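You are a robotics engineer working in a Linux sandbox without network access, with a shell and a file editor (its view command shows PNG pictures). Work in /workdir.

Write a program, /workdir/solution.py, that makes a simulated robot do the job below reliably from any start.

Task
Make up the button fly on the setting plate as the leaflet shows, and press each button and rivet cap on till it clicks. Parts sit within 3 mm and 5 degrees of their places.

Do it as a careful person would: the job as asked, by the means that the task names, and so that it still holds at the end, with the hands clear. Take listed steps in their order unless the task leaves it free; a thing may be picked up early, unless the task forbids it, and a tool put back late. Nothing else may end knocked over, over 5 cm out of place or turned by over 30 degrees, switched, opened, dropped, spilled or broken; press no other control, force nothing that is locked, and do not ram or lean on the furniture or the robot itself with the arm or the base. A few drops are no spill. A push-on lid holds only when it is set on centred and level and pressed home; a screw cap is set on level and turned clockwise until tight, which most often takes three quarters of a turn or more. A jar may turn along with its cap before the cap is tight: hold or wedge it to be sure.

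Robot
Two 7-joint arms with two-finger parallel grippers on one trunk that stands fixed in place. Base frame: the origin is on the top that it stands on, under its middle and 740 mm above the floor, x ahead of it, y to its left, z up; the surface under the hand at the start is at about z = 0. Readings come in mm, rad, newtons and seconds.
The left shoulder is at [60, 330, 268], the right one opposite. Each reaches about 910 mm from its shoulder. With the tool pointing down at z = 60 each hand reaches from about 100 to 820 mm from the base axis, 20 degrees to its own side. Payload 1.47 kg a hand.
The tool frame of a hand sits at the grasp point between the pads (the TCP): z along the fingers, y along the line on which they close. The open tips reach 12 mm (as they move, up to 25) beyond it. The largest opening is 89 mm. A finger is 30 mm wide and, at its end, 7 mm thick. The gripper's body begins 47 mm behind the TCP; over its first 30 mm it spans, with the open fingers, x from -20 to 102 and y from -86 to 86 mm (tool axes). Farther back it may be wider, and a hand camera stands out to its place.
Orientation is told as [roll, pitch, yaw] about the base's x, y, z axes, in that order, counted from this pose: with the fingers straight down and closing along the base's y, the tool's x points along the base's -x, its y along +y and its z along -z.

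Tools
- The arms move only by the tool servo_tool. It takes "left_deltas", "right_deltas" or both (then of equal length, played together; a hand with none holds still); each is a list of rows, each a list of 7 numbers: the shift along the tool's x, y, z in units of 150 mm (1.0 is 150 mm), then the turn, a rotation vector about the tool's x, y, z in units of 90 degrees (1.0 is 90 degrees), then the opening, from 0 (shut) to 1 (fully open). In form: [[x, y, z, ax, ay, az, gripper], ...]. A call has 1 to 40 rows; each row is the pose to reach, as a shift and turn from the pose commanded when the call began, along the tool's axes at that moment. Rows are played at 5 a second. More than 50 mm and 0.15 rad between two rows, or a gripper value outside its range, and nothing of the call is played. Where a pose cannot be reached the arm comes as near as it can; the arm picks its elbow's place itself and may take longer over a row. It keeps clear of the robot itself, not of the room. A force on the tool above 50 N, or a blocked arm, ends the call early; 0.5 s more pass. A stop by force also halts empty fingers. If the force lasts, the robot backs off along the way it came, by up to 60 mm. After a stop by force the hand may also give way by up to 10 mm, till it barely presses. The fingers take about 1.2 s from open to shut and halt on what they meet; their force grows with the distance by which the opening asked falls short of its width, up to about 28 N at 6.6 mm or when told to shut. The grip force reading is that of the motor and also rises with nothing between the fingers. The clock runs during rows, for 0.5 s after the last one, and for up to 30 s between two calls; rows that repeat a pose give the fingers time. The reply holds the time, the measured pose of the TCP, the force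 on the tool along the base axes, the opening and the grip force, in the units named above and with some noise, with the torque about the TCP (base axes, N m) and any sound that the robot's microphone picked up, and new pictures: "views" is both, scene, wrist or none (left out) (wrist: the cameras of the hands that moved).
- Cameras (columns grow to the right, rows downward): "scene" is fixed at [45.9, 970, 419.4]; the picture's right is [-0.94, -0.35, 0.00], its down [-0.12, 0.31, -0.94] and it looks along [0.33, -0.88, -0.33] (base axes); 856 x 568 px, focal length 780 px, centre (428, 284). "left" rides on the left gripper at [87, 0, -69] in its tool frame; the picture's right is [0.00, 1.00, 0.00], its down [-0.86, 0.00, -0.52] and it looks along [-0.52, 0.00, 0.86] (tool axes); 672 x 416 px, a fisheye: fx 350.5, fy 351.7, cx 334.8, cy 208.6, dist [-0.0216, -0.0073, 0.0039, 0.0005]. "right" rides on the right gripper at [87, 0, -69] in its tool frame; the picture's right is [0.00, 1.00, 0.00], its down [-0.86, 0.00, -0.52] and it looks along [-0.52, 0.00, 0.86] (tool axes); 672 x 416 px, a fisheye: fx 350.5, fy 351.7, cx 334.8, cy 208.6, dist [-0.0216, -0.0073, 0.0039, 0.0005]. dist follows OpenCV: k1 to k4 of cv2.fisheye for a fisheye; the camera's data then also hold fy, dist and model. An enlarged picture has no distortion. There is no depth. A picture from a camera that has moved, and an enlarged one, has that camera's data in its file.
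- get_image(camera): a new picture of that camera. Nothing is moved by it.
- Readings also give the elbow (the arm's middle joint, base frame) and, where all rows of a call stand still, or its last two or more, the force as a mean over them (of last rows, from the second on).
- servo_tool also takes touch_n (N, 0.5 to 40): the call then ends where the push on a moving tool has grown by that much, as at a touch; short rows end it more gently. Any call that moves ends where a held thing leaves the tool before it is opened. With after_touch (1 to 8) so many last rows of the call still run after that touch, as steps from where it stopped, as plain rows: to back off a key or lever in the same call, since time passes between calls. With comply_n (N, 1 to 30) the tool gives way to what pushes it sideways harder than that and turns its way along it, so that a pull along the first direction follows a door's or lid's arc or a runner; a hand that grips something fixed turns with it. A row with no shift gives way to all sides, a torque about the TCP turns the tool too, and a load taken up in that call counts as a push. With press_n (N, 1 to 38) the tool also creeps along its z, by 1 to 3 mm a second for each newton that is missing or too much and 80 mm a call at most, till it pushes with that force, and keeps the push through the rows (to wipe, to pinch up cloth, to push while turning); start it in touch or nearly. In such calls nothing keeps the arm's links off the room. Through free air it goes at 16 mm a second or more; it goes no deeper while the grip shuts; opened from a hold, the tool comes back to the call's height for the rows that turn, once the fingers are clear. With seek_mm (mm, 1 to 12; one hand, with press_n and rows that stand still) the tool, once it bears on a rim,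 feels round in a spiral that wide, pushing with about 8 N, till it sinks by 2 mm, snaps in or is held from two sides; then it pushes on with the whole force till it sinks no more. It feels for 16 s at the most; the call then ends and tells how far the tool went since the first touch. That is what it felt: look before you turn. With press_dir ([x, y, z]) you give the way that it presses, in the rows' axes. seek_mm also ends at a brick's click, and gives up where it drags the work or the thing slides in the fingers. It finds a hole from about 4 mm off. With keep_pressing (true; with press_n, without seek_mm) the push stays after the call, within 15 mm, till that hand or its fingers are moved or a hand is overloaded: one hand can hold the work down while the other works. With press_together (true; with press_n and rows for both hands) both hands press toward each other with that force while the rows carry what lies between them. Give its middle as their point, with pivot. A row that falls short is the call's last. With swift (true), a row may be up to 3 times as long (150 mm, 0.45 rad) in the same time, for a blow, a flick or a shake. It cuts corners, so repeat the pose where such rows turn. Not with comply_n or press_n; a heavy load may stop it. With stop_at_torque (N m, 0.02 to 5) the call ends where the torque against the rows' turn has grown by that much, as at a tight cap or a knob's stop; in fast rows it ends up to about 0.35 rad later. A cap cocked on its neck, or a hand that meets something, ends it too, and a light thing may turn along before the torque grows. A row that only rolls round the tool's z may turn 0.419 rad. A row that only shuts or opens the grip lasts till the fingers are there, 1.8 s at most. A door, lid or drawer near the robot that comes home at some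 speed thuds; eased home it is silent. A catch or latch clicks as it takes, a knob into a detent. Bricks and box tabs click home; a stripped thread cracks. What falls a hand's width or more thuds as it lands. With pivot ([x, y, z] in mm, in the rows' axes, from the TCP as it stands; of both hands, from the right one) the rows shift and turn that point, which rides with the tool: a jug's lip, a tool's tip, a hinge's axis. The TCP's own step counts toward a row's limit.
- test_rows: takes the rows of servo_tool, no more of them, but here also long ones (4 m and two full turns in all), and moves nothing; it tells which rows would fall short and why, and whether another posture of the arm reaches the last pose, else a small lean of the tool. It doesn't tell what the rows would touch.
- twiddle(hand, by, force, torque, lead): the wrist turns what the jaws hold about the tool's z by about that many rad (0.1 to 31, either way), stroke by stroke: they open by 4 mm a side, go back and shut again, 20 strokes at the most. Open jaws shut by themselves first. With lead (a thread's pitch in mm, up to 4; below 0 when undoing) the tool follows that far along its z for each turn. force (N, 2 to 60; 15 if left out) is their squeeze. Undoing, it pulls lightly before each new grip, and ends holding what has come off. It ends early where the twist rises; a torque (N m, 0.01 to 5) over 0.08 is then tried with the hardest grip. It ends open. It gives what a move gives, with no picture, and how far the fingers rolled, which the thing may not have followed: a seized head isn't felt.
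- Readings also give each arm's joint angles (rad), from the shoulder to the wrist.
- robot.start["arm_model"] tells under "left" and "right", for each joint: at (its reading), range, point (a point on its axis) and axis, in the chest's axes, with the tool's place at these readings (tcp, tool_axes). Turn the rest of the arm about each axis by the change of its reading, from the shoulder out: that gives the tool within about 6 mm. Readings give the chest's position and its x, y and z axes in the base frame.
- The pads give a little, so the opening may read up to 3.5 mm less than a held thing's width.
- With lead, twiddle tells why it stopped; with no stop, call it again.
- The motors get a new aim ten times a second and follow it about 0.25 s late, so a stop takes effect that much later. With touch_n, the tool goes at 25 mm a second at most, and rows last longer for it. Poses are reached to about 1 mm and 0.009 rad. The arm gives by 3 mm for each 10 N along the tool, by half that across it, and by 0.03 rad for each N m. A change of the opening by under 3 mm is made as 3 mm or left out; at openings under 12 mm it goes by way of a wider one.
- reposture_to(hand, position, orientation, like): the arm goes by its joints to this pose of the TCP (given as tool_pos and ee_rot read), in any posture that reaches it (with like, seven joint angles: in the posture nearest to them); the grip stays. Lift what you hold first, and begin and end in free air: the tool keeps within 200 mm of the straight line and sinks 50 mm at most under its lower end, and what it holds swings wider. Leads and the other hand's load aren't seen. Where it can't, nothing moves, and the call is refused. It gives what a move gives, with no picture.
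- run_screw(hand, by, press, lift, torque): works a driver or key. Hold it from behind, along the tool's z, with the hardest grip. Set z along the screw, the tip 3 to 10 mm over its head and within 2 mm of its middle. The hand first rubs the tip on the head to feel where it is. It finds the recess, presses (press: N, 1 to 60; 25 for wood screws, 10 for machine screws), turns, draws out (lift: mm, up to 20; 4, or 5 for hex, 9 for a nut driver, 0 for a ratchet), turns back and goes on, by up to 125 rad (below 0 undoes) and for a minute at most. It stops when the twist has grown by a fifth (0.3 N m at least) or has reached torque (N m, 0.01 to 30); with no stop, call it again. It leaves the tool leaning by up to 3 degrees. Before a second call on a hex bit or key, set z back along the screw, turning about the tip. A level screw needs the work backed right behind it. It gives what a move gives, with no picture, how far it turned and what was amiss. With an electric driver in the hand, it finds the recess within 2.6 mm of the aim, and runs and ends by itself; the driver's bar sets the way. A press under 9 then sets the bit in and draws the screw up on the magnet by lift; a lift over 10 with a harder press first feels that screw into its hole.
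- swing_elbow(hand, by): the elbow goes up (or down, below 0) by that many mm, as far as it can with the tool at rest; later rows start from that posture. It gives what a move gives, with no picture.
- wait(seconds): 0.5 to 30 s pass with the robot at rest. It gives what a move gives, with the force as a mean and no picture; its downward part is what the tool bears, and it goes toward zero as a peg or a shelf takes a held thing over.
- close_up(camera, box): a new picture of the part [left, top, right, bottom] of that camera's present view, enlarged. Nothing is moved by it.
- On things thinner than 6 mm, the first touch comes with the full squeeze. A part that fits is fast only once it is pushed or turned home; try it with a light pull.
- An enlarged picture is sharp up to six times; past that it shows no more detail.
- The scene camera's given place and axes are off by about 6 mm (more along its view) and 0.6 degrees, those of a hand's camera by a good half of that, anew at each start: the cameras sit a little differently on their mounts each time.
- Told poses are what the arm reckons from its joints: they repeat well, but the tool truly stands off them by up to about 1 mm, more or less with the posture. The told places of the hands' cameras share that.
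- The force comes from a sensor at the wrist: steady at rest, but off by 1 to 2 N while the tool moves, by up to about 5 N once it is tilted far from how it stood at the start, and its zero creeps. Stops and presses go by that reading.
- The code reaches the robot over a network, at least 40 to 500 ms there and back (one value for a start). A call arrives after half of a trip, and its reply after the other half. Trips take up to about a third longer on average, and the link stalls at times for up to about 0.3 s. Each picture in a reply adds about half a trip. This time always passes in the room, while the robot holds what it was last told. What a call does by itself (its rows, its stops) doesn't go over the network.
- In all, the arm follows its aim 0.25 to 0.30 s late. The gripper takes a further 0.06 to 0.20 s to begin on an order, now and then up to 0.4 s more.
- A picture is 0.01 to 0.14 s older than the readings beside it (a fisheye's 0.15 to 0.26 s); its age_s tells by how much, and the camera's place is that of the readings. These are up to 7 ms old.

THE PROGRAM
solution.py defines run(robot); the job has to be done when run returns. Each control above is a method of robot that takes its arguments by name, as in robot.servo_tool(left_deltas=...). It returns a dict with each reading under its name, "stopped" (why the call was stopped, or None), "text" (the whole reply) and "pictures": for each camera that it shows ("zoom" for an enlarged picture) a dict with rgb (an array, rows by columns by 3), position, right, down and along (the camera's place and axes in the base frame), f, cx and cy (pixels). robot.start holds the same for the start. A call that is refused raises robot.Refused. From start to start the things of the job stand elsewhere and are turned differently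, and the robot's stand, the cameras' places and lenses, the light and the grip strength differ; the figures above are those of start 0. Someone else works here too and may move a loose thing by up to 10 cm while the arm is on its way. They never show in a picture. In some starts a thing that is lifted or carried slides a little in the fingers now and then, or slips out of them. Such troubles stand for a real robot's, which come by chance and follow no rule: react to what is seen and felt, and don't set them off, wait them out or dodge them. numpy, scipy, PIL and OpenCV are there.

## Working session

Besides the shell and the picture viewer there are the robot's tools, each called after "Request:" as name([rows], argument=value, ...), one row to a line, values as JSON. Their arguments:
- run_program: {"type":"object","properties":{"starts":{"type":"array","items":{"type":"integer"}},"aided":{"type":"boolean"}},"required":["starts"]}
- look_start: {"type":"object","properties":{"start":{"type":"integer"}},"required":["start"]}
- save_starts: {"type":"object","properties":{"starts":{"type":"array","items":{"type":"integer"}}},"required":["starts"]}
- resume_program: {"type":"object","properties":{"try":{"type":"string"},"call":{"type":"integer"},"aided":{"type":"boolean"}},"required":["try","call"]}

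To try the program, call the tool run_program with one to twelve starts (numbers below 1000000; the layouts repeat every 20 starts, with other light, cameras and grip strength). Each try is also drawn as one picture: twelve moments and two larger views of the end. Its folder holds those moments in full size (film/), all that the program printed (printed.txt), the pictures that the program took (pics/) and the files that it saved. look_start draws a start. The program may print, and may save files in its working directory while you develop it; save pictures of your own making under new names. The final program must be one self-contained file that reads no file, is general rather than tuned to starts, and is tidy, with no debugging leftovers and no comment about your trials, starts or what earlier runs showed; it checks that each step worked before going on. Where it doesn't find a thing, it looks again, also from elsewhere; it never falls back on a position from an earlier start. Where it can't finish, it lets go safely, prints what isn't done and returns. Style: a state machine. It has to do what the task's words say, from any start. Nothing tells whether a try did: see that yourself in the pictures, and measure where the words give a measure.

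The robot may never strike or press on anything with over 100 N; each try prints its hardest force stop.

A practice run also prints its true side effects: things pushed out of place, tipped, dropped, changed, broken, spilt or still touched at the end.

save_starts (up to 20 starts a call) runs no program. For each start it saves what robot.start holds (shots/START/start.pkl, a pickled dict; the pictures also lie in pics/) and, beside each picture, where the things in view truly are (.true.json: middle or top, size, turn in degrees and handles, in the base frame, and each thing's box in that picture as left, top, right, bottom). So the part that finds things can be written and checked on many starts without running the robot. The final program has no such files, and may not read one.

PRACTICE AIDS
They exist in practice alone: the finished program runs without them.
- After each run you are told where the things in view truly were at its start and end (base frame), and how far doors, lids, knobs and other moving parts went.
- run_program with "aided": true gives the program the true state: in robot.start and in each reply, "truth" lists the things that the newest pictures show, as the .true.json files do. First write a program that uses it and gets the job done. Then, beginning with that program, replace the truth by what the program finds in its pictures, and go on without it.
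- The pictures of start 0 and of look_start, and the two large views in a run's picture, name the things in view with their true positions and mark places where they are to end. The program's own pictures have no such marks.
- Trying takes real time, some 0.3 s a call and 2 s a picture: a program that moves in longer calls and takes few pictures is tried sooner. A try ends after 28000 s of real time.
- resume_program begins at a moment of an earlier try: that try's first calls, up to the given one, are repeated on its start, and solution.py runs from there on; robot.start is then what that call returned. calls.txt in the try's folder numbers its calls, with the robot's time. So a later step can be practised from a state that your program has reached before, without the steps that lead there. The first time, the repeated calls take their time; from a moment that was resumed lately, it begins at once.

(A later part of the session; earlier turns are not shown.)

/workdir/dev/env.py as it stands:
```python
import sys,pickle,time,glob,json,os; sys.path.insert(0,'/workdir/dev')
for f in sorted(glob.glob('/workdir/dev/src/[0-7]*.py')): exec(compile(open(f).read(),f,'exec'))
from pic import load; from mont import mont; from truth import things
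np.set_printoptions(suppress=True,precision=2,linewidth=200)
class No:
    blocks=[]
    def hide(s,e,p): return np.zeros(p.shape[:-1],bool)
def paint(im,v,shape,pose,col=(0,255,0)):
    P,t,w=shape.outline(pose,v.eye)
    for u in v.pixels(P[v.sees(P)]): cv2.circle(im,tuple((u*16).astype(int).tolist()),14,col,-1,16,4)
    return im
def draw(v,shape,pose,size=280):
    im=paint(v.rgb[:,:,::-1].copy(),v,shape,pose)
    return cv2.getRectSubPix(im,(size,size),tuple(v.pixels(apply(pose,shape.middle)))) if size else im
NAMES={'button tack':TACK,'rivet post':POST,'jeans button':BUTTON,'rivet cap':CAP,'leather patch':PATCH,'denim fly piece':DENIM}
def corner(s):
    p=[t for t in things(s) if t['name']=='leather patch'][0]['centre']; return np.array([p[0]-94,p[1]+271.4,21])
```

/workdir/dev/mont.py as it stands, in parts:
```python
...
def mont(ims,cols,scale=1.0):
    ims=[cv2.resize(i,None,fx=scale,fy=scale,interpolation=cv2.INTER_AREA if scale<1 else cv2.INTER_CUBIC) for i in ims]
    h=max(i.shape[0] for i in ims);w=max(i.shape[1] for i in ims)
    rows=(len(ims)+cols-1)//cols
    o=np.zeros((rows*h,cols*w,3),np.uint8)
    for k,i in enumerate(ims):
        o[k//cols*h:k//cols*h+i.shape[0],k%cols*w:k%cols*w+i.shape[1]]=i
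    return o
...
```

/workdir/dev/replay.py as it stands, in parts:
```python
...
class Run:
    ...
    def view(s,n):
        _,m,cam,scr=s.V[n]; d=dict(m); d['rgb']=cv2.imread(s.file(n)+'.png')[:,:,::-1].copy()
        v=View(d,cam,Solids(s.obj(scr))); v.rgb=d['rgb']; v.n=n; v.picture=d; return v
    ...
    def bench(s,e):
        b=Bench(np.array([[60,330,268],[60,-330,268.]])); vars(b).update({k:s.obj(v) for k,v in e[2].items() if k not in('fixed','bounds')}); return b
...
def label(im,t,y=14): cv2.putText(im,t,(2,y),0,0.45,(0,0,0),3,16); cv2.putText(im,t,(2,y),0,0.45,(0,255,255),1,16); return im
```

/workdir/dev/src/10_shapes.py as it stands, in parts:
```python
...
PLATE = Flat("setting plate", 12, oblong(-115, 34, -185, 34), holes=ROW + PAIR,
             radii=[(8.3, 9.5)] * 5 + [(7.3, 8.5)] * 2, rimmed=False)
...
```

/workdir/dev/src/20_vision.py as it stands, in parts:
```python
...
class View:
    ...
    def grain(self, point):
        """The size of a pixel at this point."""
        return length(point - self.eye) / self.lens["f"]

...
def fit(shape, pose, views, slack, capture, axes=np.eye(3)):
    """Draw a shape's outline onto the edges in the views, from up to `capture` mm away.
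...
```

```bash
cd /workdir/runs; sed -n '567,580p;603,616p;640,676p;700,735p' 007_start1/log.txt | cut -c1-190
```

```text
 531.9 PRESS real 750
 531.9           aim [364.58  66.35  53.14] [0.0, 0.0, 0.77]
 533.5         #317 servo_ left [365.28  65.65  54.54] rot [-0.002, -0.002, 0.77] F [0.3, -0.4, 4.6] w 18.9 
 533.5           aim [363.41  67.47  50.89] [0.004, 0.004, 0.77]
 535.2         #318 servo_ left [365.18  65.95  54.44] rot [-0.006, 0.003, 0.768] F [0.3, -1.1, 7.8] w 18.9 
 535.2           aim [361.27  68.88  45.79] [0.019, 0.001, 0.77]
 537.4         #319 servo_ left [365.18  65.95  54.04] rot [0.004, 0.005, 0.766] F [0.4, -0.5, 16.2] w 18.9 
 537.4           aim [359.12  70.4   40.79] [0.021, -0.005, 0.77]
 539.6         #320 servo_ left [364.88  65.65  53.14] rot [0.003, -0.003, 0.775] F [0.8, 0.4, 23.9] w 18.9  heard: snap
 539.6           aim [364.58  66.35  53.44] [0.0, 0.0, 0.77]
 541.2         #321 servo_ left [364.58  66.05  53.84] rot [0.0, 0.0, 0.773] F [0.4, -0.2, 1.2] w 18.9 
 542.4         #322 servo_ left [364.68  66.05  52.74] rot [0.0, 0.0, 0.773] F [0.5, -0.4, 0.0] w 26.2 
 543.9         #323 servo_ left [364.58  66.65  75.04] rot [0.0, 0.0, 0.773] F [0.2, -0.3, 0.3] w 26.2 
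 543.9 TICK_OFF real 784
 565.0 PRESS real 810
 565.0           aim [364.88  27.15  53.04] [-0.002, 0.004, 0.775]
 566.6         #334 servo_ left [365.18  27.05  54.84] rot [-0.002, 0.004, 0.775] F [-0.2, 0.8, 5.1] w 18.9 
 566.6           aim [364.3   27.59  50.6 ] [-0.002, 0.004, 0.775]
 568.2         #335 servo_ left [365.38  26.95  54.64] rot [-0.002, -0.004, 0.775] F [-0.4, 0.2, 8.2] w 18.9 
 568.2           aim [362.73  28.41  45.29] [-0.002, 0.019, 0.775]
 570.5         #336 servo_ left [365.78  27.25  54.64] rot [-0.007, 0.011, 0.778] F [-1.7, 3.9, 18.1] w 18.9 
 570.5           aim [360.49  29.66  41.21] [0.004, 0.014, 0.775]
 572.5         #337 servo_ left [365.78  26.95  54.44] rot [-0.004, 0.005, 0.78] F [-0.7, 2.4, 24.6] w 18.9 
 572.5           aim [358.35  30.99  37.23] [0.008, 0.015, 0.775]
 574.5         #338 servo_ left [365.18  27.45  53.14] rot [-0.009, 0.005, 0.78] F [0.6, 2.8, 29.3] w 18.9  heard: snap
 574.5           aim [364.88  27.15  53.44] [-0.002, 0.004, 0.775]
 576.3         #339 servo_ left [365.08  27.65  53.74] rot [0.003, 0.002, 0.775] F [0.7, -0.2, 1.8] w 18.9 
 577.4         #340 servo_ left [364.88  27.55  53.34] rot [0.002, -0.002, 0.774] F [0.3, -0.3, 0.4] w 26.9 
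 594.5      _scan [left .] -> [v96 []] (2.9s)
 594.5 CHOOSE real 875
 594.5      _best_grip [[rivet cap[ 470.87 -241.97    3.5 ]/0 rivet cap[ 389.04 -243.02    3.5 ]/0]] -> grip(left rivet cap[ 389.04 -243.02    3.5 ]/0 direct=True w=12 cost=2.7 lean=0 inhand
 594.5 APPROACH real 876
 597.6         #353 repost left [ 389.18 -248.85   74.94] rot [0.0, 0.0, 1.566] F [0.3, -0.2, 0.5] w 19.5  q [ 1.04  0.85  0.02  1.24 -0.01  1.06 -0.52] dq 0.02
 598.6         #354 servo_ left [ 389.68 -248.75   75.24] rot [0.0, 0.0, 1.566] F [0.3, -0.3, 0.5] w 19.5 
 598.6      identify [[ 389.04 -243.02    3.5 ] [v97 v98] copper] -> rivet cap[ 389.44 -242.97    3.5 ]/0 s=0.91 e=51 (1.2s)
 598.6      refit [rivet cap[ 389.04 -243.02    3.5 ]/0 v98] -> True (1.2s)
 598.6      _best_grip [[rivet cap[ 389.44 -242.97    3.5 ]/0]] -> grip(left rivet cap[ 389.44 -242.97    3.5 ]/0 direct=True w=12 cost=2.3 lean=0 inhand=[-6.    0.   27.14] z[-0. -0. -1.]) 
 598.6 PICK real 880
 598.6           aim [ 389.42 -248.97   27.14] [0.0, 0.0, 1.567]
 604.2         #356 servo_ left [ 389.58 -248.85   27.14] rot [0.0, 0.0, 1.566] F [0.5, -0.4, 0.4] w 19.5 
 605.4         #357 servo_ left [ 389.58 -248.95   27.34] rot [0.0, 0.0, 1.566] F [0.4, -0.6, 0.6] w 12.2 
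 607.5         #358 servo_ left [ 389.38 -248.55   77.94] rot [0.0, 0.0, 1.566] F [0.1, -0.4, 0.0] w 12.2 
 607.5 CARRY real 887
 610.3         #359 repost left [316.48 175.55  77.74] rot [-0.003, 0.002, 1.046] F [0.3, -0.6, 0.4] w 12.2  q [ 0.56 -0.29 -0.02  2.83 -0.01  0.59 -1.55] dq 0.02
 610.3 ALIGN real 890
 611.5         #360 servo_ left [316.48 175.35  75.44] rot [-0.003, 0.002, 1.046] F [0.5, -0.7, 0.4] w 12.2 
 611.5      held_in [v99 left rivet cap [-5.98  0.   27.34] z[-0. -0. -1.]] -> [-5.21  0.27 26.58] z[-0.016 -0.006 -1.   ] (0.1s)
 611.5      seat_in [v99 seat] -> [319.53 180.37  28.  ] z[ 0. -0.  1.] (0.0s)
 611.5 LOWER real 892
 611.5           aim [317.15 175.73  52.08] [0.0, -0.0, 1.046]
 616.5         #362 servo_ left [317.28 175.95  56.24] rot [-0.003, 0.002, 1.046] F [0.2, -0.7, 1.4] w 12.2 stopped in row 21 (left hand): the force on the tool changed by as much as was ask
 616.5 PRESS real 902
 616.5           aim [317.28 175.95  54.14] [-0.003, 0.002, 1.046]
 618.1         #363 servo_ left [317.68 175.55  55.84] rot [-0.003, 0.002, 1.046] F [-0.8, -0.3, 5.3] w 12.2 
 618.1           aim [316.36 176.51  51.99] [-0.003, 0.002, 1.046]
 619.8         #364 servo_ left [317.78 175.65  55.44] rot [-0.009, 0.002, 1.045] F [0.0, -0.7, 9.3] w 12.2 
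 619.8           aim [314.89 177.16  48.39] [0.007, 0.002, 1.046]
 621.6         #365 servo_ left [318.18 175.35  55.04] rot [-0.004, -0.002, 1.045] F [-0.5, -0.9, 14.8] w 12.2 
 621.6           aim [312.03 178.47  43.36] [0.014, 0.008, 1.046]
 623.8         #366 servo_ left [317.48 175.55  53.14] rot [0.003, 0.0, 1.045] F [1.5, -1.0, 19.4] w 12.2  heard: snap
 623.8           aim [317.28 175.95  53.44] [-0.003, 0.002, 1.046]
 625.2         #367 servo_ left [317.18 175.55  53.54] rot [0.003, 0.001, 1.045] F [0.1, -0.1, 2.1] w 12.2 
 626.2         #368 servo_ left [317.08 175.65  53.34] rot [0.003, 0.001, 1.045] F [0.4, 0.1, 0.5] w 19.5 
 627.7         #369 servo_ left [317.18 175.95  75.24] rot [0.002, 0.001, 1.045] F [0.6, -0.2, 0.0] w 19.8 
 627.7 TICK_OFF real 934
 645.0 CHOOSE real 960
 645.0      _best_grip [[rivet cap[ 472.68 -241.71    3.5 ]/0]] -> grip(right rivet cap[ 472.68 -241.71    3.5 ]/0 direct=True w=12 cost=1.9 lean=0 inhand=[ 6.    0.   27.14] z[-0. -0. -1.])
 645.0 APPROACH real 960
 648.0         #382 repost right [ 472.   -247.7    75.34] rot [-0.003, 0.002, -1.658] F [0.0, 0.0, 0.7] w 19.8  q [ 0.16  0.1   0.04  2.42 -0.    0.63 -1.28] dq 0.04
 649.2         #383 servo_ right [ 472.1  -247.7    75.54] rot [0.0, 0.002, -1.662] F [0.1, -0.2, 0.6] w 19.8 
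 649.2      identify [[ 472.68 -241.71    3.5 ] [v102 v103] copper] -> rivet cap[ 472.73 -241.64    3.5 ]/0 s=0.92 e=51 (1.4s)
 649.2      refit [rivet cap[ 472.68 -241.71    3.5 ]/0 v103] -> True (1.4s)
 649.2      _best_grip [[rivet cap[ 472.73 -241.64    3.5 ]/0]] -> grip(right rivet cap[ 472.73 -241.64    3.5 ]/0 direct=True w=12 cost=1.8 lean=0 inhand=[ 6.   -0.   27.14] z[-0. -0. -1.])
 649.2 PICK real 965
 649.2           aim [ 472.19 -247.61   27.14] [0.0, 0.0, -1.661]
 654.9         #385 servo_ right [ 472.2  -247.4    27.14] rot [0.0, 0.002, -1.66] F [0.2, -0.3, 0.7] w 19.8 
 656.1         #386 servo_ right [ 472.3  -247.3    27.14] rot [0.0, 0.002, -1.661] F [0.3, -0.2, 0.7] w 12.2 
 658.2         #387 servo_ right [ 471.6  -247.8    77.44] rot [0.0, 0.002, -1.661] F [0.3, -0.1, 0.5] w 12.2 
 658.2 CARRY real 972
 660.1         #388 repost right [282.5  179.5   77.64] rot [0.004, -0.003, -0.327] F [0.2, 0.0, 0.7] w 12.2  q [ 1.12  0.47  0.04  1.87 -0.03  0.8  -1.63] dq 0.04
 660.1 ALIGN real 975
 661.3         #389 servo_ right [282.7  178.7   74.84] rot [0.003, -0.003, -0.33] F [0.3, -0.3, 0.5] w 12.2 
 661.3      held_in [v104 right rivet cap [ 5.68 -0.   27.14] z[-0. -0. -1.]] -> [ 6.73 -0.28 26.43] z[-0.011  0.007 -1.   ] (0.1s)
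 661.3      seat_in [v104 seat] -> [277.53 180.43  28.  ] z[ 0. -0.  1.] (0.0s)
 661.3 LOWER real 977
 661.3           aim [283.99 178.52  51.93] [-0.0, -0.0, -0.328]
 666.0         #391 servo_ right [284.1  178.6   56.34] rot [0.003, -0.003, -0.33] F [0.4, 0.2, 1.0] w 12.2 stopped in row 20 (right hand): the force on the tool changed by as much as was as
 666.0 PRESS real 986
 666.0           aim [284.1  178.6   54.24] [0.003, -0.003, -0.33]
 667.7         #392 servo_ right [284.1  178.9   55.94] rot [0.003, -0.002, -0.33] F [0.1, -0.4, 3.7] w 12.2 
 667.7           aim [284.14 177.84  50.84] [0.003, -0.005, -0.33]
 669.5         #393 servo_ right [284.3  178.9   55.64] rot [0.007, -0.002, -0.328] F [-0.3, -0.9, 8.7] w 12.2 
 669.5           aim [283.71 176.4   45.16] [-0.004, -0.008, -0.33]
 671.7         #394 servo_ right [284.1  179.2   54.44] rot [0.005, -0.002, -0.326] F [-1.3, -2.5, 14.7] w 12.2  heard: snap
 671.7           aim [284.1  178.6   54.74] [0.003, -0.003, -0.33]
 673.1         #395 servo_ right [283.5  178.4   54.84] rot [-0.003, -0.003, -0.328] F [0.4, -0.4, 1.4] w 12.2 
 674.4         #396 servo_ right [283.5  178.4   54.84] rot [0.003, -0.002, -0.328] F [0.2, -0.1, 0.6] w 19.8 
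 675.8         #397 servo_ right [284.   178.6   75.34] rot [0.003, -0.002, -0.328] F [0.2, -0.2, 0.6] w 19.8 
 675.8 TICK_OFF real 1022
 675.8 CHOOSE real 1022
 675.8 FINISH real 1022
```

```bash
cd /workdir/runs; cat 007_start7/printed.txt; grep -n "SETBACK\|TICK_OFF\|is_seated" 007_start7/log.txt | cut -c1-160
```

```text
check: the plate's ring is not where it was
pick: stopped in row 6 (left hand): the held thing left the tool; the commanded pose is now the measured one
check: the plate's ring is not where it was
pick: the fingers met something beside the tack
lower: the tack stops 2.0 mm above its seat
set_down: the tack has left the fingers
search: stopped (left hand): the held thing left the tool; the commanded pose is now the measured one
lower: the tack stops 2.7 mm above its seat
Not fitted: 2 x tack, 2 x rivet post, 1 x denim, 1 x leather patch, 5 x button, 2 x rivet cap
clock 1005 real 1373 views 272
161: 160.5      is_seated [v54 seat] -> True (0.2s)
162: 160.5 TICK_OFF real 208
189: 183.5      is_seated [v57 seat] -> True (0.2s)
190: 183.5 TICK_OFF real 235
216: 205.7   SETBACK check the plate's ring is not where it was
539: 477.5   SETBACK pick stopped in row 6 (left hand): the held thing left the tool; the commanded pose is now the measured one
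748: 641.8      is_seated [v205 seat] -> True (0.2s)
749: 641.8 TICK_OFF real 865
775: 662.3   SETBACK check the plate's ring is not where it was
859: 734.3   SETBACK pick the fingers met something beside the tack
1138: 955.0   SETBACK lower the tack stops 2.0 mm above its seat
1145: 960.3   SETBACK set_down the tack has left the fingers
1151: 963.1   SETBACK search stopped (left hand): the held thing left the tool; the commanded pose is now the measured one
1204: 999.0   SETBACK lower the tack stops 2.7 mm above its seat
```

```bash
cd /workdir/runs; sed -n '191,222p;752,778p' 007_start7/log.txt | cut -c1-210; grep -h "seat_in" 007_start7/log.txt | cut -c1-100; cat ../dev/t_seat.py
```

```text
 183.5 CHOOSE real 235
 183.5      _best_grip [[tack[ 186.89 -194.06    6.  ]/0 tack[146.92  -5.83   3.19]/118 tack[109.33 -89.75   6.  ]/0]] -> grip(left tack[ 186.89 -194.06    6.  ]/0 direct=True w=3 cost=0.5 lean=0 inhand=[ 9.   
 183.5 APPROACH real 236
 186.1         #132 repost left [ 191.71 -201.69   74.84] rot [0.0, 0.002, -0.964] F [-0.1, 0.7, 0.3] w 14.7  q [ 1.35  0.45 -0.03  1.9   0.02  0.79 -2.79] dq 0.03
 187.1         #133 servo_ left [ 192.61 -201.39   75.34] rot [0.0, 0.0, -0.96] F [-0.2, 0.7, 0.1] w 14.7 
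 187.1      identify [[ 186.89 -194.06    6.  ] [v34 v58] steel] -> tack[ 187.08 -193.78    6.  ]/0 s=0.64 e=20 (0.5s)
 187.1      refit [tack[ 186.89 -194.06    6.  ]/0 v58] -> True (0.5s)
 187.1      _best_grip [[tack[ 187.08 -193.78    6.  ]/0]] -> grip(left tack[ 187.08 -193.78    6.  ]/0 direct=True w=3 cost=0.5 lean=0 inhand=[ 9.    0.   28.45] z[ 0.  0. -1.]) (0.1s)
 187.1 PICK real 240
 187.1           aim [ 191.57 -201.59   28.45] [0.0, 0.0, -1.049]
 191.7         #135 servo_ left [ 191.81 -201.19   28.54] rot [0.0, 0.0, -1.047] F [-0.3, 0.5, 0.2] w 14.7 
 193.1         #136 servo_ left [ 191.71 -201.19   28.44] rot [0.0, 0.0, -1.047] F [-0.3, 0.5, 0.0] w 2.8 
 195.2         #137 servo_ left [ 191.91 -200.89   78.44] rot [0.0, 0.0, -1.047] F [-0.2, 0.5, 0.5] w 2.8 
 195.2 CARRY real 248
 197.1         #138 repost left [323.71 153.51  78.84] rot [0.003, 0.0, -0.204] F [-0.3, 0.4, 0.1] w 2.8  q [ 0.61 -0.23 -0.02  2.77 -0.01  0.6  -2.75] dq 0.02
 197.1 ALIGN real 250
 198.5         #139 servo_ left [323.81 153.11  67.54] rot [0.002, 0.0, -0.206] F [-0.5, 0.6, 0.1] w 2.8 
 198.5      held_in [v59 left tack [ 8.73  0.   28.44] z[ 0.  0. -1.]] -> [ 8.91  0.47 28.47] z[ 0.002 -0.001 -1.   ] (0.0s)
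 198.5      seat_in [v59 seat] -> [314.56 154.74  19.  ] z[0. 0. 1.] (0.1s)
 198.5 LOWER real 253
 198.5           aim [323.19 152.44  44.97] [-0.0, 0.0, -0.207]
 203.1         #141 servo_ left [323.61 152.31  47.44] rot [0.002, 0.0, -0.206] F [-0.4, 0.6, 0.5] w 2.8 stopped in row 19 (left hand): the force on the tool changed by as much as was asked; the commanded pose 
 204.1         #142 servo_ left [323.61 152.31  47.44] rot [0.002, 0.0, -0.206] F [-0.2, 0.6, 0.3] w 14.7 
 205.7         #143 servo_ left [322.81 152.71  75.24] rot [0.002, 0.0, -0.206] F [-0.5, 0.4, 0.2] w 14.7 
 205.7 CHECK real 262
 205.7   SETBACK check the plate's ring is not where it was
 205.7 RECOVER real 263
 206.9         #145 wait right [ 527.5  -301.2   398.84] rot [-0.096, -0.037, -0.749] F [-0.2, -0.2, -0.1] w 0.0 
 207.9         #146 wait left [322.91 152.71  75.04] rot [0.002, 0.0, -0.206] F [-0.3, 0.5, 0.1] w 14.7 
 207.9 SEARCH real 265
 209.6         #147 repost left [300.01 147.61 235.14] rot [-0.004, 0.07, 0.258] F [-0.3, 0.7, 0.2] w 14.7  q [ 0.62 -0.56 -0.01  2.52  0.05  1.22 -2.29] dq 0.01
 210.7         #148 wait left [300.01 147.61 234.84] rot [0.0, 0.071, 0.258] F [-0.3, 0.7, -0.2] w 14.7 
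 641.8 APPROACH real 865
 644.1         #475 repost left [414.41 113.01  75.44] rot [-0.004, 0.002, -0.964] F [-0.7, 1.5, 0.4] w 14.7  q [ 0.47  0.09  0.07  2.43 -0.01  0.63  2.73] dq 0.08
 645.1         #476 servo_ left [413.51 112.41  75.34] rot [-0.004, 0.002, -0.967] F [-0.6, 1.2, 0.6] w 14.7 
 645.1      identify [[408.27 119.97  15.  ] [v143 v206] steel] -> tack[408.73 120.07  15.  ]/0 s=0.82 e=27 (0.6s)
 645.1      refit [tack[408.27 119.97  15.  ]/0 v206] -> True (0.6s)
 645.1      _best_grip [[tack[408.73 120.07  15.  ]/0]] -> grip(left tack[408.73 120.07  15.  ]/0 direct=True w=3 cost=0.2 lean=0 inhand=[ 9.    0.   28.45] z[ 0.  0. -1.]) (0.2s)
 645.1 PICK real 869
 645.1           aim [413.88 112.69  37.45] [0.0, 0.0, -0.962]
 649.4         #478 servo_ left [413.91 112.91  37.14] rot [-0.003, 0.002, -0.958] F [-0.5, 1.3, 0.6] w 14.7 
 650.7         #479 servo_ left [413.91 112.91  37.24] rot [-0.003, 0.002, -0.958] F [-0.4, 0.9, 0.7] w 2.8 
 652.5         #480 servo_ left [414.21 112.51  78.54] rot [-0.003, 0.0, -0.958] F [-0.7, 1.1, 0.1] w 2.8 
 652.5 CARRY real 877
 653.7         #481 repost left [319.81 109.21  78.04] rot [-0.004, 0.0, -0.972] F [-0.6, 0.8, 0.3] w 2.8  q [ 0.66 -0.14  0.04  2.69  0.02  0.59  2.86] dq 0.04
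 653.7 ALIGN real 879
 655.1         #482 servo_ left [319.71 109.11  67.34] rot [-0.004, 0.0, -0.972] F [-0.6, 1.1, 0.5] w 2.8 
 655.1      held_in [v207 left tack [ 8.84  0.   28.24] z[ 0.  0. -1.]] -> [ 8.88  0.32 28.26] z[ 0.002 -0.    -1.   ] (0.1s)
 655.1      seat_in [v207 seat] -> [314.82 116.36  19.01] z[-0.  0.  1.] (0.1s)
 655.1 LOWER real 881
 655.1           aim [319.58 108.86  44.77] [-0.0, -0.0, -0.97]
 659.7         #484 servo_ left [320.21 109.01  47.14] rot [-0.004, 0.0, -0.972] F [-0.7, 1.1, 0.7] w 2.8 stopped in row 19 (left hand): the force on the tool changed by as much as was asked; the commanded pose
 660.7         #485 servo_ left [320.21 109.01  47.14] rot [-0.004, 0.0, -0.972] F [-0.4, 0.9, 0.2] w 14.7 
 662.3         #486 servo_ left [319.11 108.91  75.14] rot [-0.004, 0.0, -0.972] F [-0.3, 1.1, 0.3] w 14.7 
 662.3 CHECK real 888
 662.3   SETBACK check the plate's ring is not where it was
 662.3 RECOVER real 889
 663.5         #488 wait right [ 526.8  -301.7   398.44] rot [-0.047, -0.092, -1.482] F [0.2, -0.3, -0.4] w 0.0 
 664.6         #489 wait left [319.21 109.01  75.04] rot [-0.004, 0.0, -0.972] F [-0.5, 1.1, 0.4] w 14.7 
 147.7      seat_in [v52 seat] -> [314.63 230.79  19.  ] z[-0. -0.  1.] (0.1s)
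 153.4      seat_in [v53 seat] -> [314.27 230.56  19.  ] z[-0.  0.  1.] (0.1s)
 160.5      seat_in [v54 seat] -> [314.32 230.69  19.  ] z[-0. -0.  1.] (0.1s)
 175.5      seat_in [v56 seat] -> [314.62 192.54  19.  ] z[-0. -0.  1.] (0.1s)
 183.5      seat_in [v57 seat] -> [315.04 192.79  19.  ] z[-0. -0.  1.] (0.0s)
 198.5      seat_in [v59 seat] -> [314.56 154.74  19.  ] z[0. 0. 1.] (0.1s)
 386.4      seat_in [v130 seat] -> [314.89 154.16  19.  ] z[-0.  0.  1.] (0.1s)
 390.1      seat_in [v131 seat] -> [314.83 154.38  19.  ] z[-0.  0.  1.] (0.1s)
 395.4      seat_in [v132 seat] -> [315.   154.42  19.  ] z[-0.  0.  1.] (0.1s)
 418.2      seat_in [v134 seat] -> [315.16 154.21  19.  ] z[-0.  0.  1.] (0.1s)
 421.8      seat_in [v135 seat] -> [314.93 154.43  19.  ] z[-0.  0.  1.] (0.1s)
 445.8      seat_in [v137 seat] -> [314.86 153.77  19.  ] z[-0.  0.  1.] (0.1s)
 449.5      seat_in [v138 seat] -> [314.9  154.42  19.  ] z[-0. -0.  1.] (0.1s)
 455.1      seat_in [v139 seat] -> [315.   154.24  19.  ] z[-0. -0.  1.] (0.1s)
 609.8      seat_in [v202 seat] -> [314.96 153.99  19.  ] z[-0.  0.  1.] (0.1s)
 634.4      seat_in [v204 seat] -> [314.72 154.55  19.  ] z[ 0. -0.  1.] (0.1s)
 641.8      seat_in [v205 seat] -> [314.76 154.47  19.  ] z[ 0. -0.  1.] (0.1s)
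 655.1      seat_in [v207 seat] -> [314.82 116.36  19.01] z[-0.  0.  1.] (0.1s)
 793.0      seat_in [v246 seat] -> [314.7  116.45  19.  ] z[-0.  0.  1.] (0.1s)
 796.6      seat_in [v247 seat] -> [314.94 116.59  19.  ] z[-0.  0.  1.] (0.1s)
 821.5      seat_in [v249 seat] -> [314.69 116.72  19.  ] z[-0.  0.  1.] (0.1s)
 825.0      seat_in [v250 seat] -> [315.02 116.46  19.  ] z[-0.  0.  1.] (0.0s)
 850.1      seat_in [v252 seat] -> [314.91 116.58  19.  ] z[-0.  0.  1.] (0.1s)
 853.8      seat_in [v253 seat] -> [314.49 116.57  19.  ] z[-0.  0.  1.] (0.1s)
 876.8      seat_in [v255 seat] -> [314.68 116.64  19.  ] z[-0.  0.  1.] (0.1s)
 880.4      seat_in [v256 seat] -> [314.64 116.45  19.  ] z[-0.  0.  1.] (0.1s)
 903.5      seat_in [v258 seat] -> [314.91 116.77  19.  ] z[-0.  0.  1.] (0.1s)
 907.1      seat_in [v259 seat] -> [314.4  116.59  19.  ] z[ 0. -0.  1.] (0.1s)
 912.7      seat_in [v260 seat] -> [313.99 116.55  19.  ] z[ 0. -0.  1.] (0.1s)
 937.4      seat_in [v262 seat] -> [314.59 116.58  19.  ] z[-0.  0.  1.] (0.1s)
 941.1      seat_in [v263 seat] -> [314.34 116.66  19.  ] z[0. 0. 1.] (0.1s)
 946.3      seat_in [v264 seat] -> [314.43 116.47  19.  ] z[0. 0. 1.] (0.1s)
 951.4      seat_in [v265 seat] -> [314.39 116.6   19.  ] z[0. 0. 1.] (0.1s)
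 981.5      seat_in [v269 seat] -> [314.83 116.71  19.01] z[-0.  0.  1.] (0.1s)
 985.1      seat_in [v270 seat] -> [314.51 116.36  19.  ] z[-0.  0.  1.] (0.1s)
 990.4      seat_in [v271 seat] -> [314.42 116.52  19.  ] z[0. 0. 1.] (0.1s)
 995.6      seat_in [v272 seat] -> [314.42 116.7   19.  ] z[-0.  0.  1.] (0.1s)
exec(open('/workdir/dev/env.py').read())
cal=pickle.load(open('/workdir/dev/cal4.pkl','rb'))
def view(path):
    d=load(path); C=np.array([d['right'],d['down'],d['along']]).T; T=np.eye(4); T[:3,3]=d['position']+C@cal[:3]; T[:3,:3]=C@Rotation.from_rotvec(cal[3:6]).as_matrix()
    v=View(d,T,No()); v.rgb=d['rgb']; return v
b=Bench(np.array([[60,330,268],[60,-330,268.]])); b.plate=Part(PLATE,shift((316,231.4,21))); F=Finder(b,None); S=leaflet_seats()
_fit=fit; log=[]
def fit(*a,**k):
    m=_fit(*a,**k); log.append(m); return m
out=[]
for n,k in ((23,0),(45,1),(64,2),(80,5),(99,6)):
    v=view('/workdir/runs/005_start2/pics/%03d_zoom'%n); log.clear()
    print(n,F.is_seated(v,S[k]),(log[1].pose-log[0].pose@S[k].place)[:3,3],np.array([m.share for m in log]))
    out+=[draw(v,log[1].shape,log[1].pose,360),draw(v,log[1].shape,stoutest(log[2:]).pose,360)]
cv2.imwrite('/workdir/dev/m1.png',mont(out[::2]+out[1::2],5))
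```

```bash
cd /workdir/dev; cat > t_ring.py <<'E'
exec(open('/workdir/dev/replay.py').read())
out=[]
for d,ns in (('007_start7',(54,59,60,208,132,260)),('007_start2',(-12,-1))):
    R=Run(d); b=R.bench(R.E[-1])
    for n in ns:
        n=n if n>0 else max(R.V)+1+n
        v=R.view(n); m=fit(PLATE,b.plate.pose,[v],(3,3,.02,1e-4,1e-4,1e-4),1.0)
        print(d,n,m.share,(m.pose-b.plate.pose)[:3,3],v.rgb.shape,v.grain(m.pose[:3,3]))
        im=paint(v.rgb[:,:,::-1].copy(),v,PLATE,m.pose); s=480/max(im.shape); im=cv2.resize(im,None,fx=s,fy=s,interpolation=cv2.INTER_AREA)
        c=np.zeros((480,480,3),np.uint8); c[:im.shape[0],:im.shape[1]]=im[:480,:480]; out.append(label(c,'%s v%d %.2f'%(d,n,m.share)))
cv2.imwrite('m1.png',mont(out,4))
E
python t_ring.py
```

```text
007_start7 54 0.8702557799757652 [-0.68  0.37  0.  ] (672, 672, 3) 0.0710663756643748
007_start7 59 0.8441275490720317 [-0.26  0.42 -0.  ] (672, 672, 3) 0.0902990328669063
007_start7 60 0.35462046062769803 [ 0.37  0.11 -0.  ] (672, 672, 3) 0.07584734222916342
007_start7 208 0.3780137328263842 [-0.32  0.24 -0.  ] (672, 672, 3) 0.06619551445983143
007_start7 132 0.8317840782122199 [ 0.19  0.11 -0.  ] (672, 672, 3) 0.0678492178444156
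007_start7 260 0.8905169369404481 [-0.74  0.24 -0.  ] (672, 672, 3) 0.10643691538621308
007_start2 74 0.16739672054744598 [ 1.02 -0.48  0.  ] (672, 672, 3) 0.9049799829177952
007_start2 85 0.15314833985543158 [ 1.5  -0.47  0.  ] (672, 672, 3) 0.902022521809868
```

View /workdir/dev/m1.png

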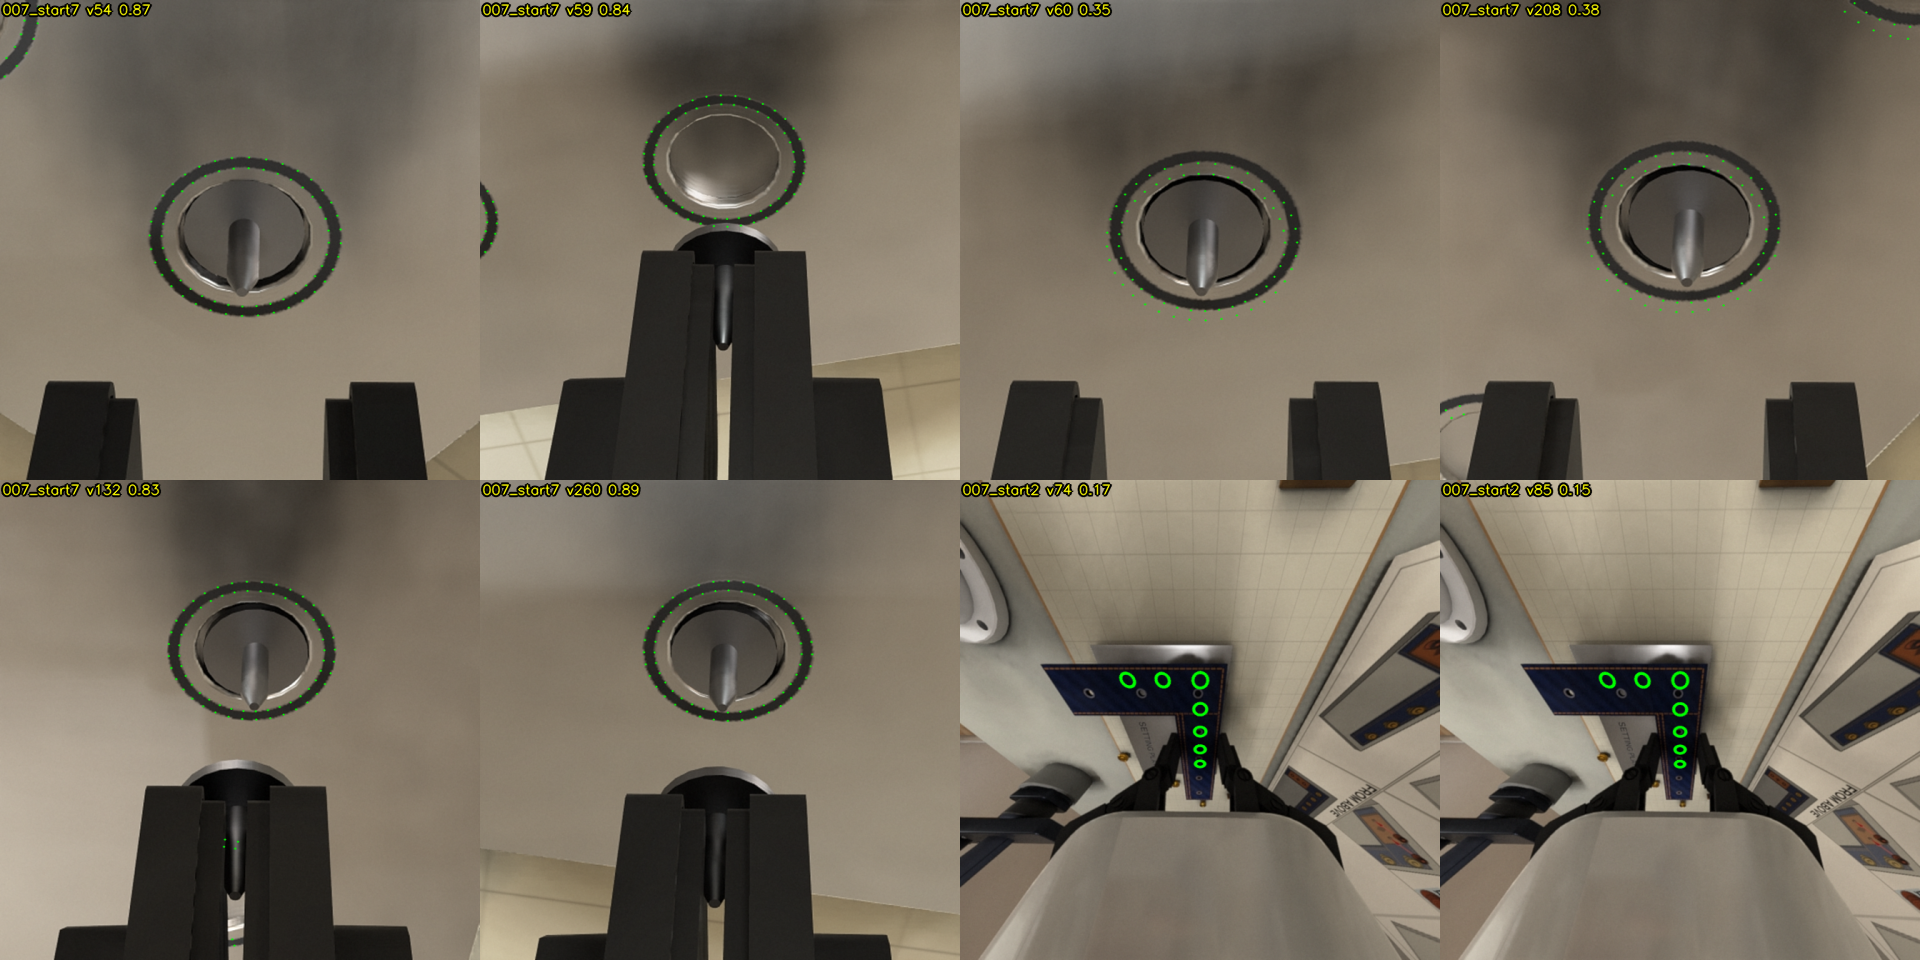

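```bash
cd /workdir/runs; grep -B9 -A1 "SETBACK approach" 007_start2/log.txt | cut -c1-230; grep -A60 "SETBACK approach" 007_start2/log.txt | grep "identify\|_best" | head -8| cut -c1-200; echo; grep -B8 "SETBACK pick" 007_start1/log.txt | cut -c1-230; echo;  grep -B9 "SETBACK pick" 007_start7/log.txt | cut -c1-230
```

```text
 331.4      is_seated [v62 seat] -> True (0.2s)
 331.4 TICK_OFF real 387
 331.4 CHOOSE real 387
 331.4      _best_grip [[rivet post[326.81  25.09  16.  ]/0]] -> grip(right rivet post[326.81  25.09  16.  ]/0 direct=True w=3 cost=0.4 lean=0 inhand=[ 9.    0.   28.45] z[-0.  0. -1.]) (0.2s)
 331.4 APPROACH real 387
 334.8         #166 repost right [336.3   26.4   75.14] rot [0.002, 0.002, 0.18] F [0.0, 0.3, 0.2] w 14.0  q [ 0.92  0.18 -0.01  2.3   0.01  0.65 -2.42] dq 0.01
 336.2         #167 servo_ right [336.1   26.8   75.04] rot [0.0, 0.002, 0.18] F [0.1, 0.2, 0.3] w 14.0 
 336.2      identify [[326.81  25.09  16.  ] [v19 v63] copper] -> rivet post[325.58  24.73  16.  ]/0 s=0.08 e=-29 (1.1s)
 336.2      refit [rivet post[326.81  25.09  16.  ]/0 v63] -> False (1.1s)
 336.2   SETBACK approach the rivet post is no longer where it was
 336.2 RECOVER real 392
 344.5      identify [[306.26 -34.61  14.  ] [v65] copper] -> rivet post[307.83 -35.55  16.  ]/0 s=0.90 e=23 (0.6s)
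 344.5      _best_grip [[rivet post[307.83 -35.55  16.  ]/0]] -> grip(right rivet post[307.83 -35.55  16.  ]/0 direct=True w=3 cost=0.6 lean=0 inhand=[ 9.   -0.   28.45] z[ 0.  0. -1.]) (0.2s)
 350.6      identify [[307.83 -35.55  16.  ] [v65 v66] copper] -> rivet post[307.56 -35.82  16.  ]/0 s=0.86 e=29 (1.3s)
 350.6      _best_grip [[rivet post[307.56 -35.82  16.  ]/0]] -> grip(right rivet post[307.56 -35.82  16.  ]/0 direct=True w=3 cost=0.4 lean=0 inhand=[ 9.   -0.   28.45] z[ 0. -0. -1.]) (0.2s)
 378.9      _best_grip [[rivet post[409.55 159.58  16.  ]/0]] -> grip(right rivet post[409.55 159.58  16.  ]/0 direct=True w=3 cost=0.3 lean=0 inhand=[ 9.   -0.   28.45] z[ 0.  0. -1.]) (0.2s)
 382.1      identify [[409.55 159.58  16.  ] [v68] copper] -> rivet post[408.72 161.25  16.  ]/0 s=0.88 e=32 (0.7s)
 382.1      _best_grip [[rivet post[408.72 161.25  16.  ]/0]] -> grip(right rivet post[408.72 161.25  16.  ]/0 direct=True w=3 cost=0.2 lean=0 inhand=[ 9.   -0.   28.45] z[ 0. -0. -1.]) (0.2s)

 582.0         #342 repost left [ 388.78 -243.15   75.44] rot [-0.001, 0.0, 1.566] F [0.4, -0.1, 0.6] w 26.9  q [ 1.04  0.82  0.01  1.28 -0.01  1.04 -0.52] dq 0.01
 583.2         #343 servo_ left [ 388.78 -243.05   75.44] rot [-0.001, 0.0, 1.566] F [0.5, -0.2, 0.6] w 19.5 
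 583.2      identify [[ 388.42 -242.82    3.5 ] [v34 v95] copper] -> rivet cap[ 389.32 -242.85    3.5 ]/0 s=0.90 e=50 (1.2s)
 583.2      refit [rivet cap[ 388.42 -242.82    3.5 ]/0 v95] -> True (1.2s)
 583.2      _best_grip [[rivet cap[ 389.32 -242.85    3.5 ]/0]] -> grip(left rivet cap[ 389.32 -242.85    3.5 ]/0 direct=True w=12 cost=1.4 lean=0 inhand=[-0.    0.   27.14] z[-0. -0. -1.]) (0.2s)
 583.2 PICK real 858
 583.2           aim [ 389.32 -242.85   27.15] [0.0, 0.0, 1.567]
 588.1         #345 servo_ left [ 389.78 -242.55   34.54] rot [0.0, -0.002, 1.566] F [-0.1, -0.1, 1.5] w 19.5 stopped in row 14 (left hand): the force on the tool changed by as much as was asked; the commanded pose now l
 588.1   SETBACK pick the fingers met something beside the rivet cap
--
 632.4         #371 repost right [ 471.6  -244.5    75.24] rot [-0.004, -0.005, -1.489] F [0.5, -0.2, 0.3] w 14.7  q [ 0.21  0.1  -0.01  2.41 -0.01  0.63 -1.44] dq 0.01
 633.6         #372 servo_ right [ 471.3  -244.7    75.14] rot [-0.004, 0.0, -1.489] F [0.4, -0.4, 0.3] w 19.8 
 633.6      identify [[ 470.87 -241.97    3.5 ] [v33 v100] copper] -> rivet cap[ 472.71 -242.4     1.82]/1 s=0.70 e=27 (1.2s)
 633.6      refit [rivet cap[ 470.87 -241.97    3.5 ]/0 v100] -> True (1.2s)
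 633.6      _best_grip [[rivet cap[ 472.71 -242.4     1.82]/1]] -> grip(right rivet cap[ 472.71 -242.4     1.82]/1 direct=True w=12 cost=6.6 lean=1 inhand=[-0.    0.   28.14] z[-0. -0. -1.]) (0.2s)
 633.6 PICK real 941
 633.6           aim [ 472.77 -241.77   26.46] [-0.002, -0.026, -1.568]
 638.4         #374 servo_ right [ 472.7  -241.9    34.84] rot [0.002, -0.021, -1.568] F [-0.1, -0.8, 1.3] w 19.8 stopped in row 14 (right hand): the force on the tool changed by as much as was asked; the commanded pose now 
 638.4   SETBACK pick the fingers met something beside the rivet cap

 470.2         #337 servo_ left [401.71 113.31  75.24] rot [0.0, 0.002, -2.531] F [-0.3, 0.7, 0.2] w 14.7 
 470.2      identify [[409.29 118.51  15.  ] [v140] steel] -> tack[408.85 119.32  15.  ]/0 s=0.81 e=26 (0.3s)
 470.2      refit [tack[409.29 118.51  15.  ]/0 v140] -> True (0.3s)
 470.2      _best_grip [[tack[408.85 119.32  15.  ]/0]] -> grip(left tack[408.85 119.32  15.  ]/0 direct=True w=3 cost=0.3 lean=0 inhand=[ 9.    0.   28.45] z[ 0.  0. -1.]) (0.2s)
 470.2 PICK real 621
 470.2           aim [401.47 114.17  37.45] [0.0, 0.0, -2.533]
 474.2         #339 servo_ left [401.51 114.11  37.64] rot [0.0, 0.002, -2.531] F [-0.2, 0.6, 0.4] w 14.7 
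 475.6         #340 servo_ left [401.61 114.11  37.64] rot [0.0, 0.002, -2.531] F [-0.2, 0.7, 0.5] w 2.8 
 477.5         #341 servo_ left [401.91 114.01  79.34] rot [0.0, 0.002, -2.531] F [-0.3, 0.8, 0.1] w 0.0 stopped in row 6 (left hand): the held thing left the tool; the commanded pose is now the measured one
 477.5   SETBACK pick stopped in row 6 (left hand): the held thing left the tool; the commanded pose is now the measured one
--
 722.5 APPROACH real 972
 728.4         #534 repost left [160.71  -5.89  79.34] rot [-0.003, 0.299, -0.014] F [-0.8, 1.2, -0.5] w 14.7  q [ 1.27 -0.03 -0.12  2.55  0.38  0.79 -2.3 ] dq 0.12
 729.5         #535 servo_ left [160.71  -5.89  79.24] rot [-0.003, 0.299, -0.014] F [-0.6, 1.1, -0.4] w 20.0 
 729.5      identify [[146.61  -5.35   2.49] [v232 v233] steel] -> tack[150.14  -5.01   3.87]/132 s=0.44 e=-2 (0.5s)
 729.5      refit [tack[146.61  -5.35   2.49]/118 v233] -> True (0.5s)
 729.5      _best_grip [[tack[150.14  -5.01   3.87]/132]] -> grip(left tack[150.14  -5.01   3.87]/132 direct=False w=12 cost=46.6 lean=18 inhand=[-10.87  -0.    21.69] z[0.5   0.    0.866]) (0.5s)
 729.5 PICK real 979
 729.5           aim [150.91  -5.06  31.88] [0.0, 0.312, -0.065]
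 734.3         #537 servo_ left [153.21  -5.79  37.84] rot [0.0, 0.309, -0.066] F [-0.7, 1.7, 0.7] w 20.0 stopped in row 15 (left hand): the force on the tool changed by as much as was asked; the commanded pose now l
 734.3   SETBACK pick the fingers met something beside the tack
```

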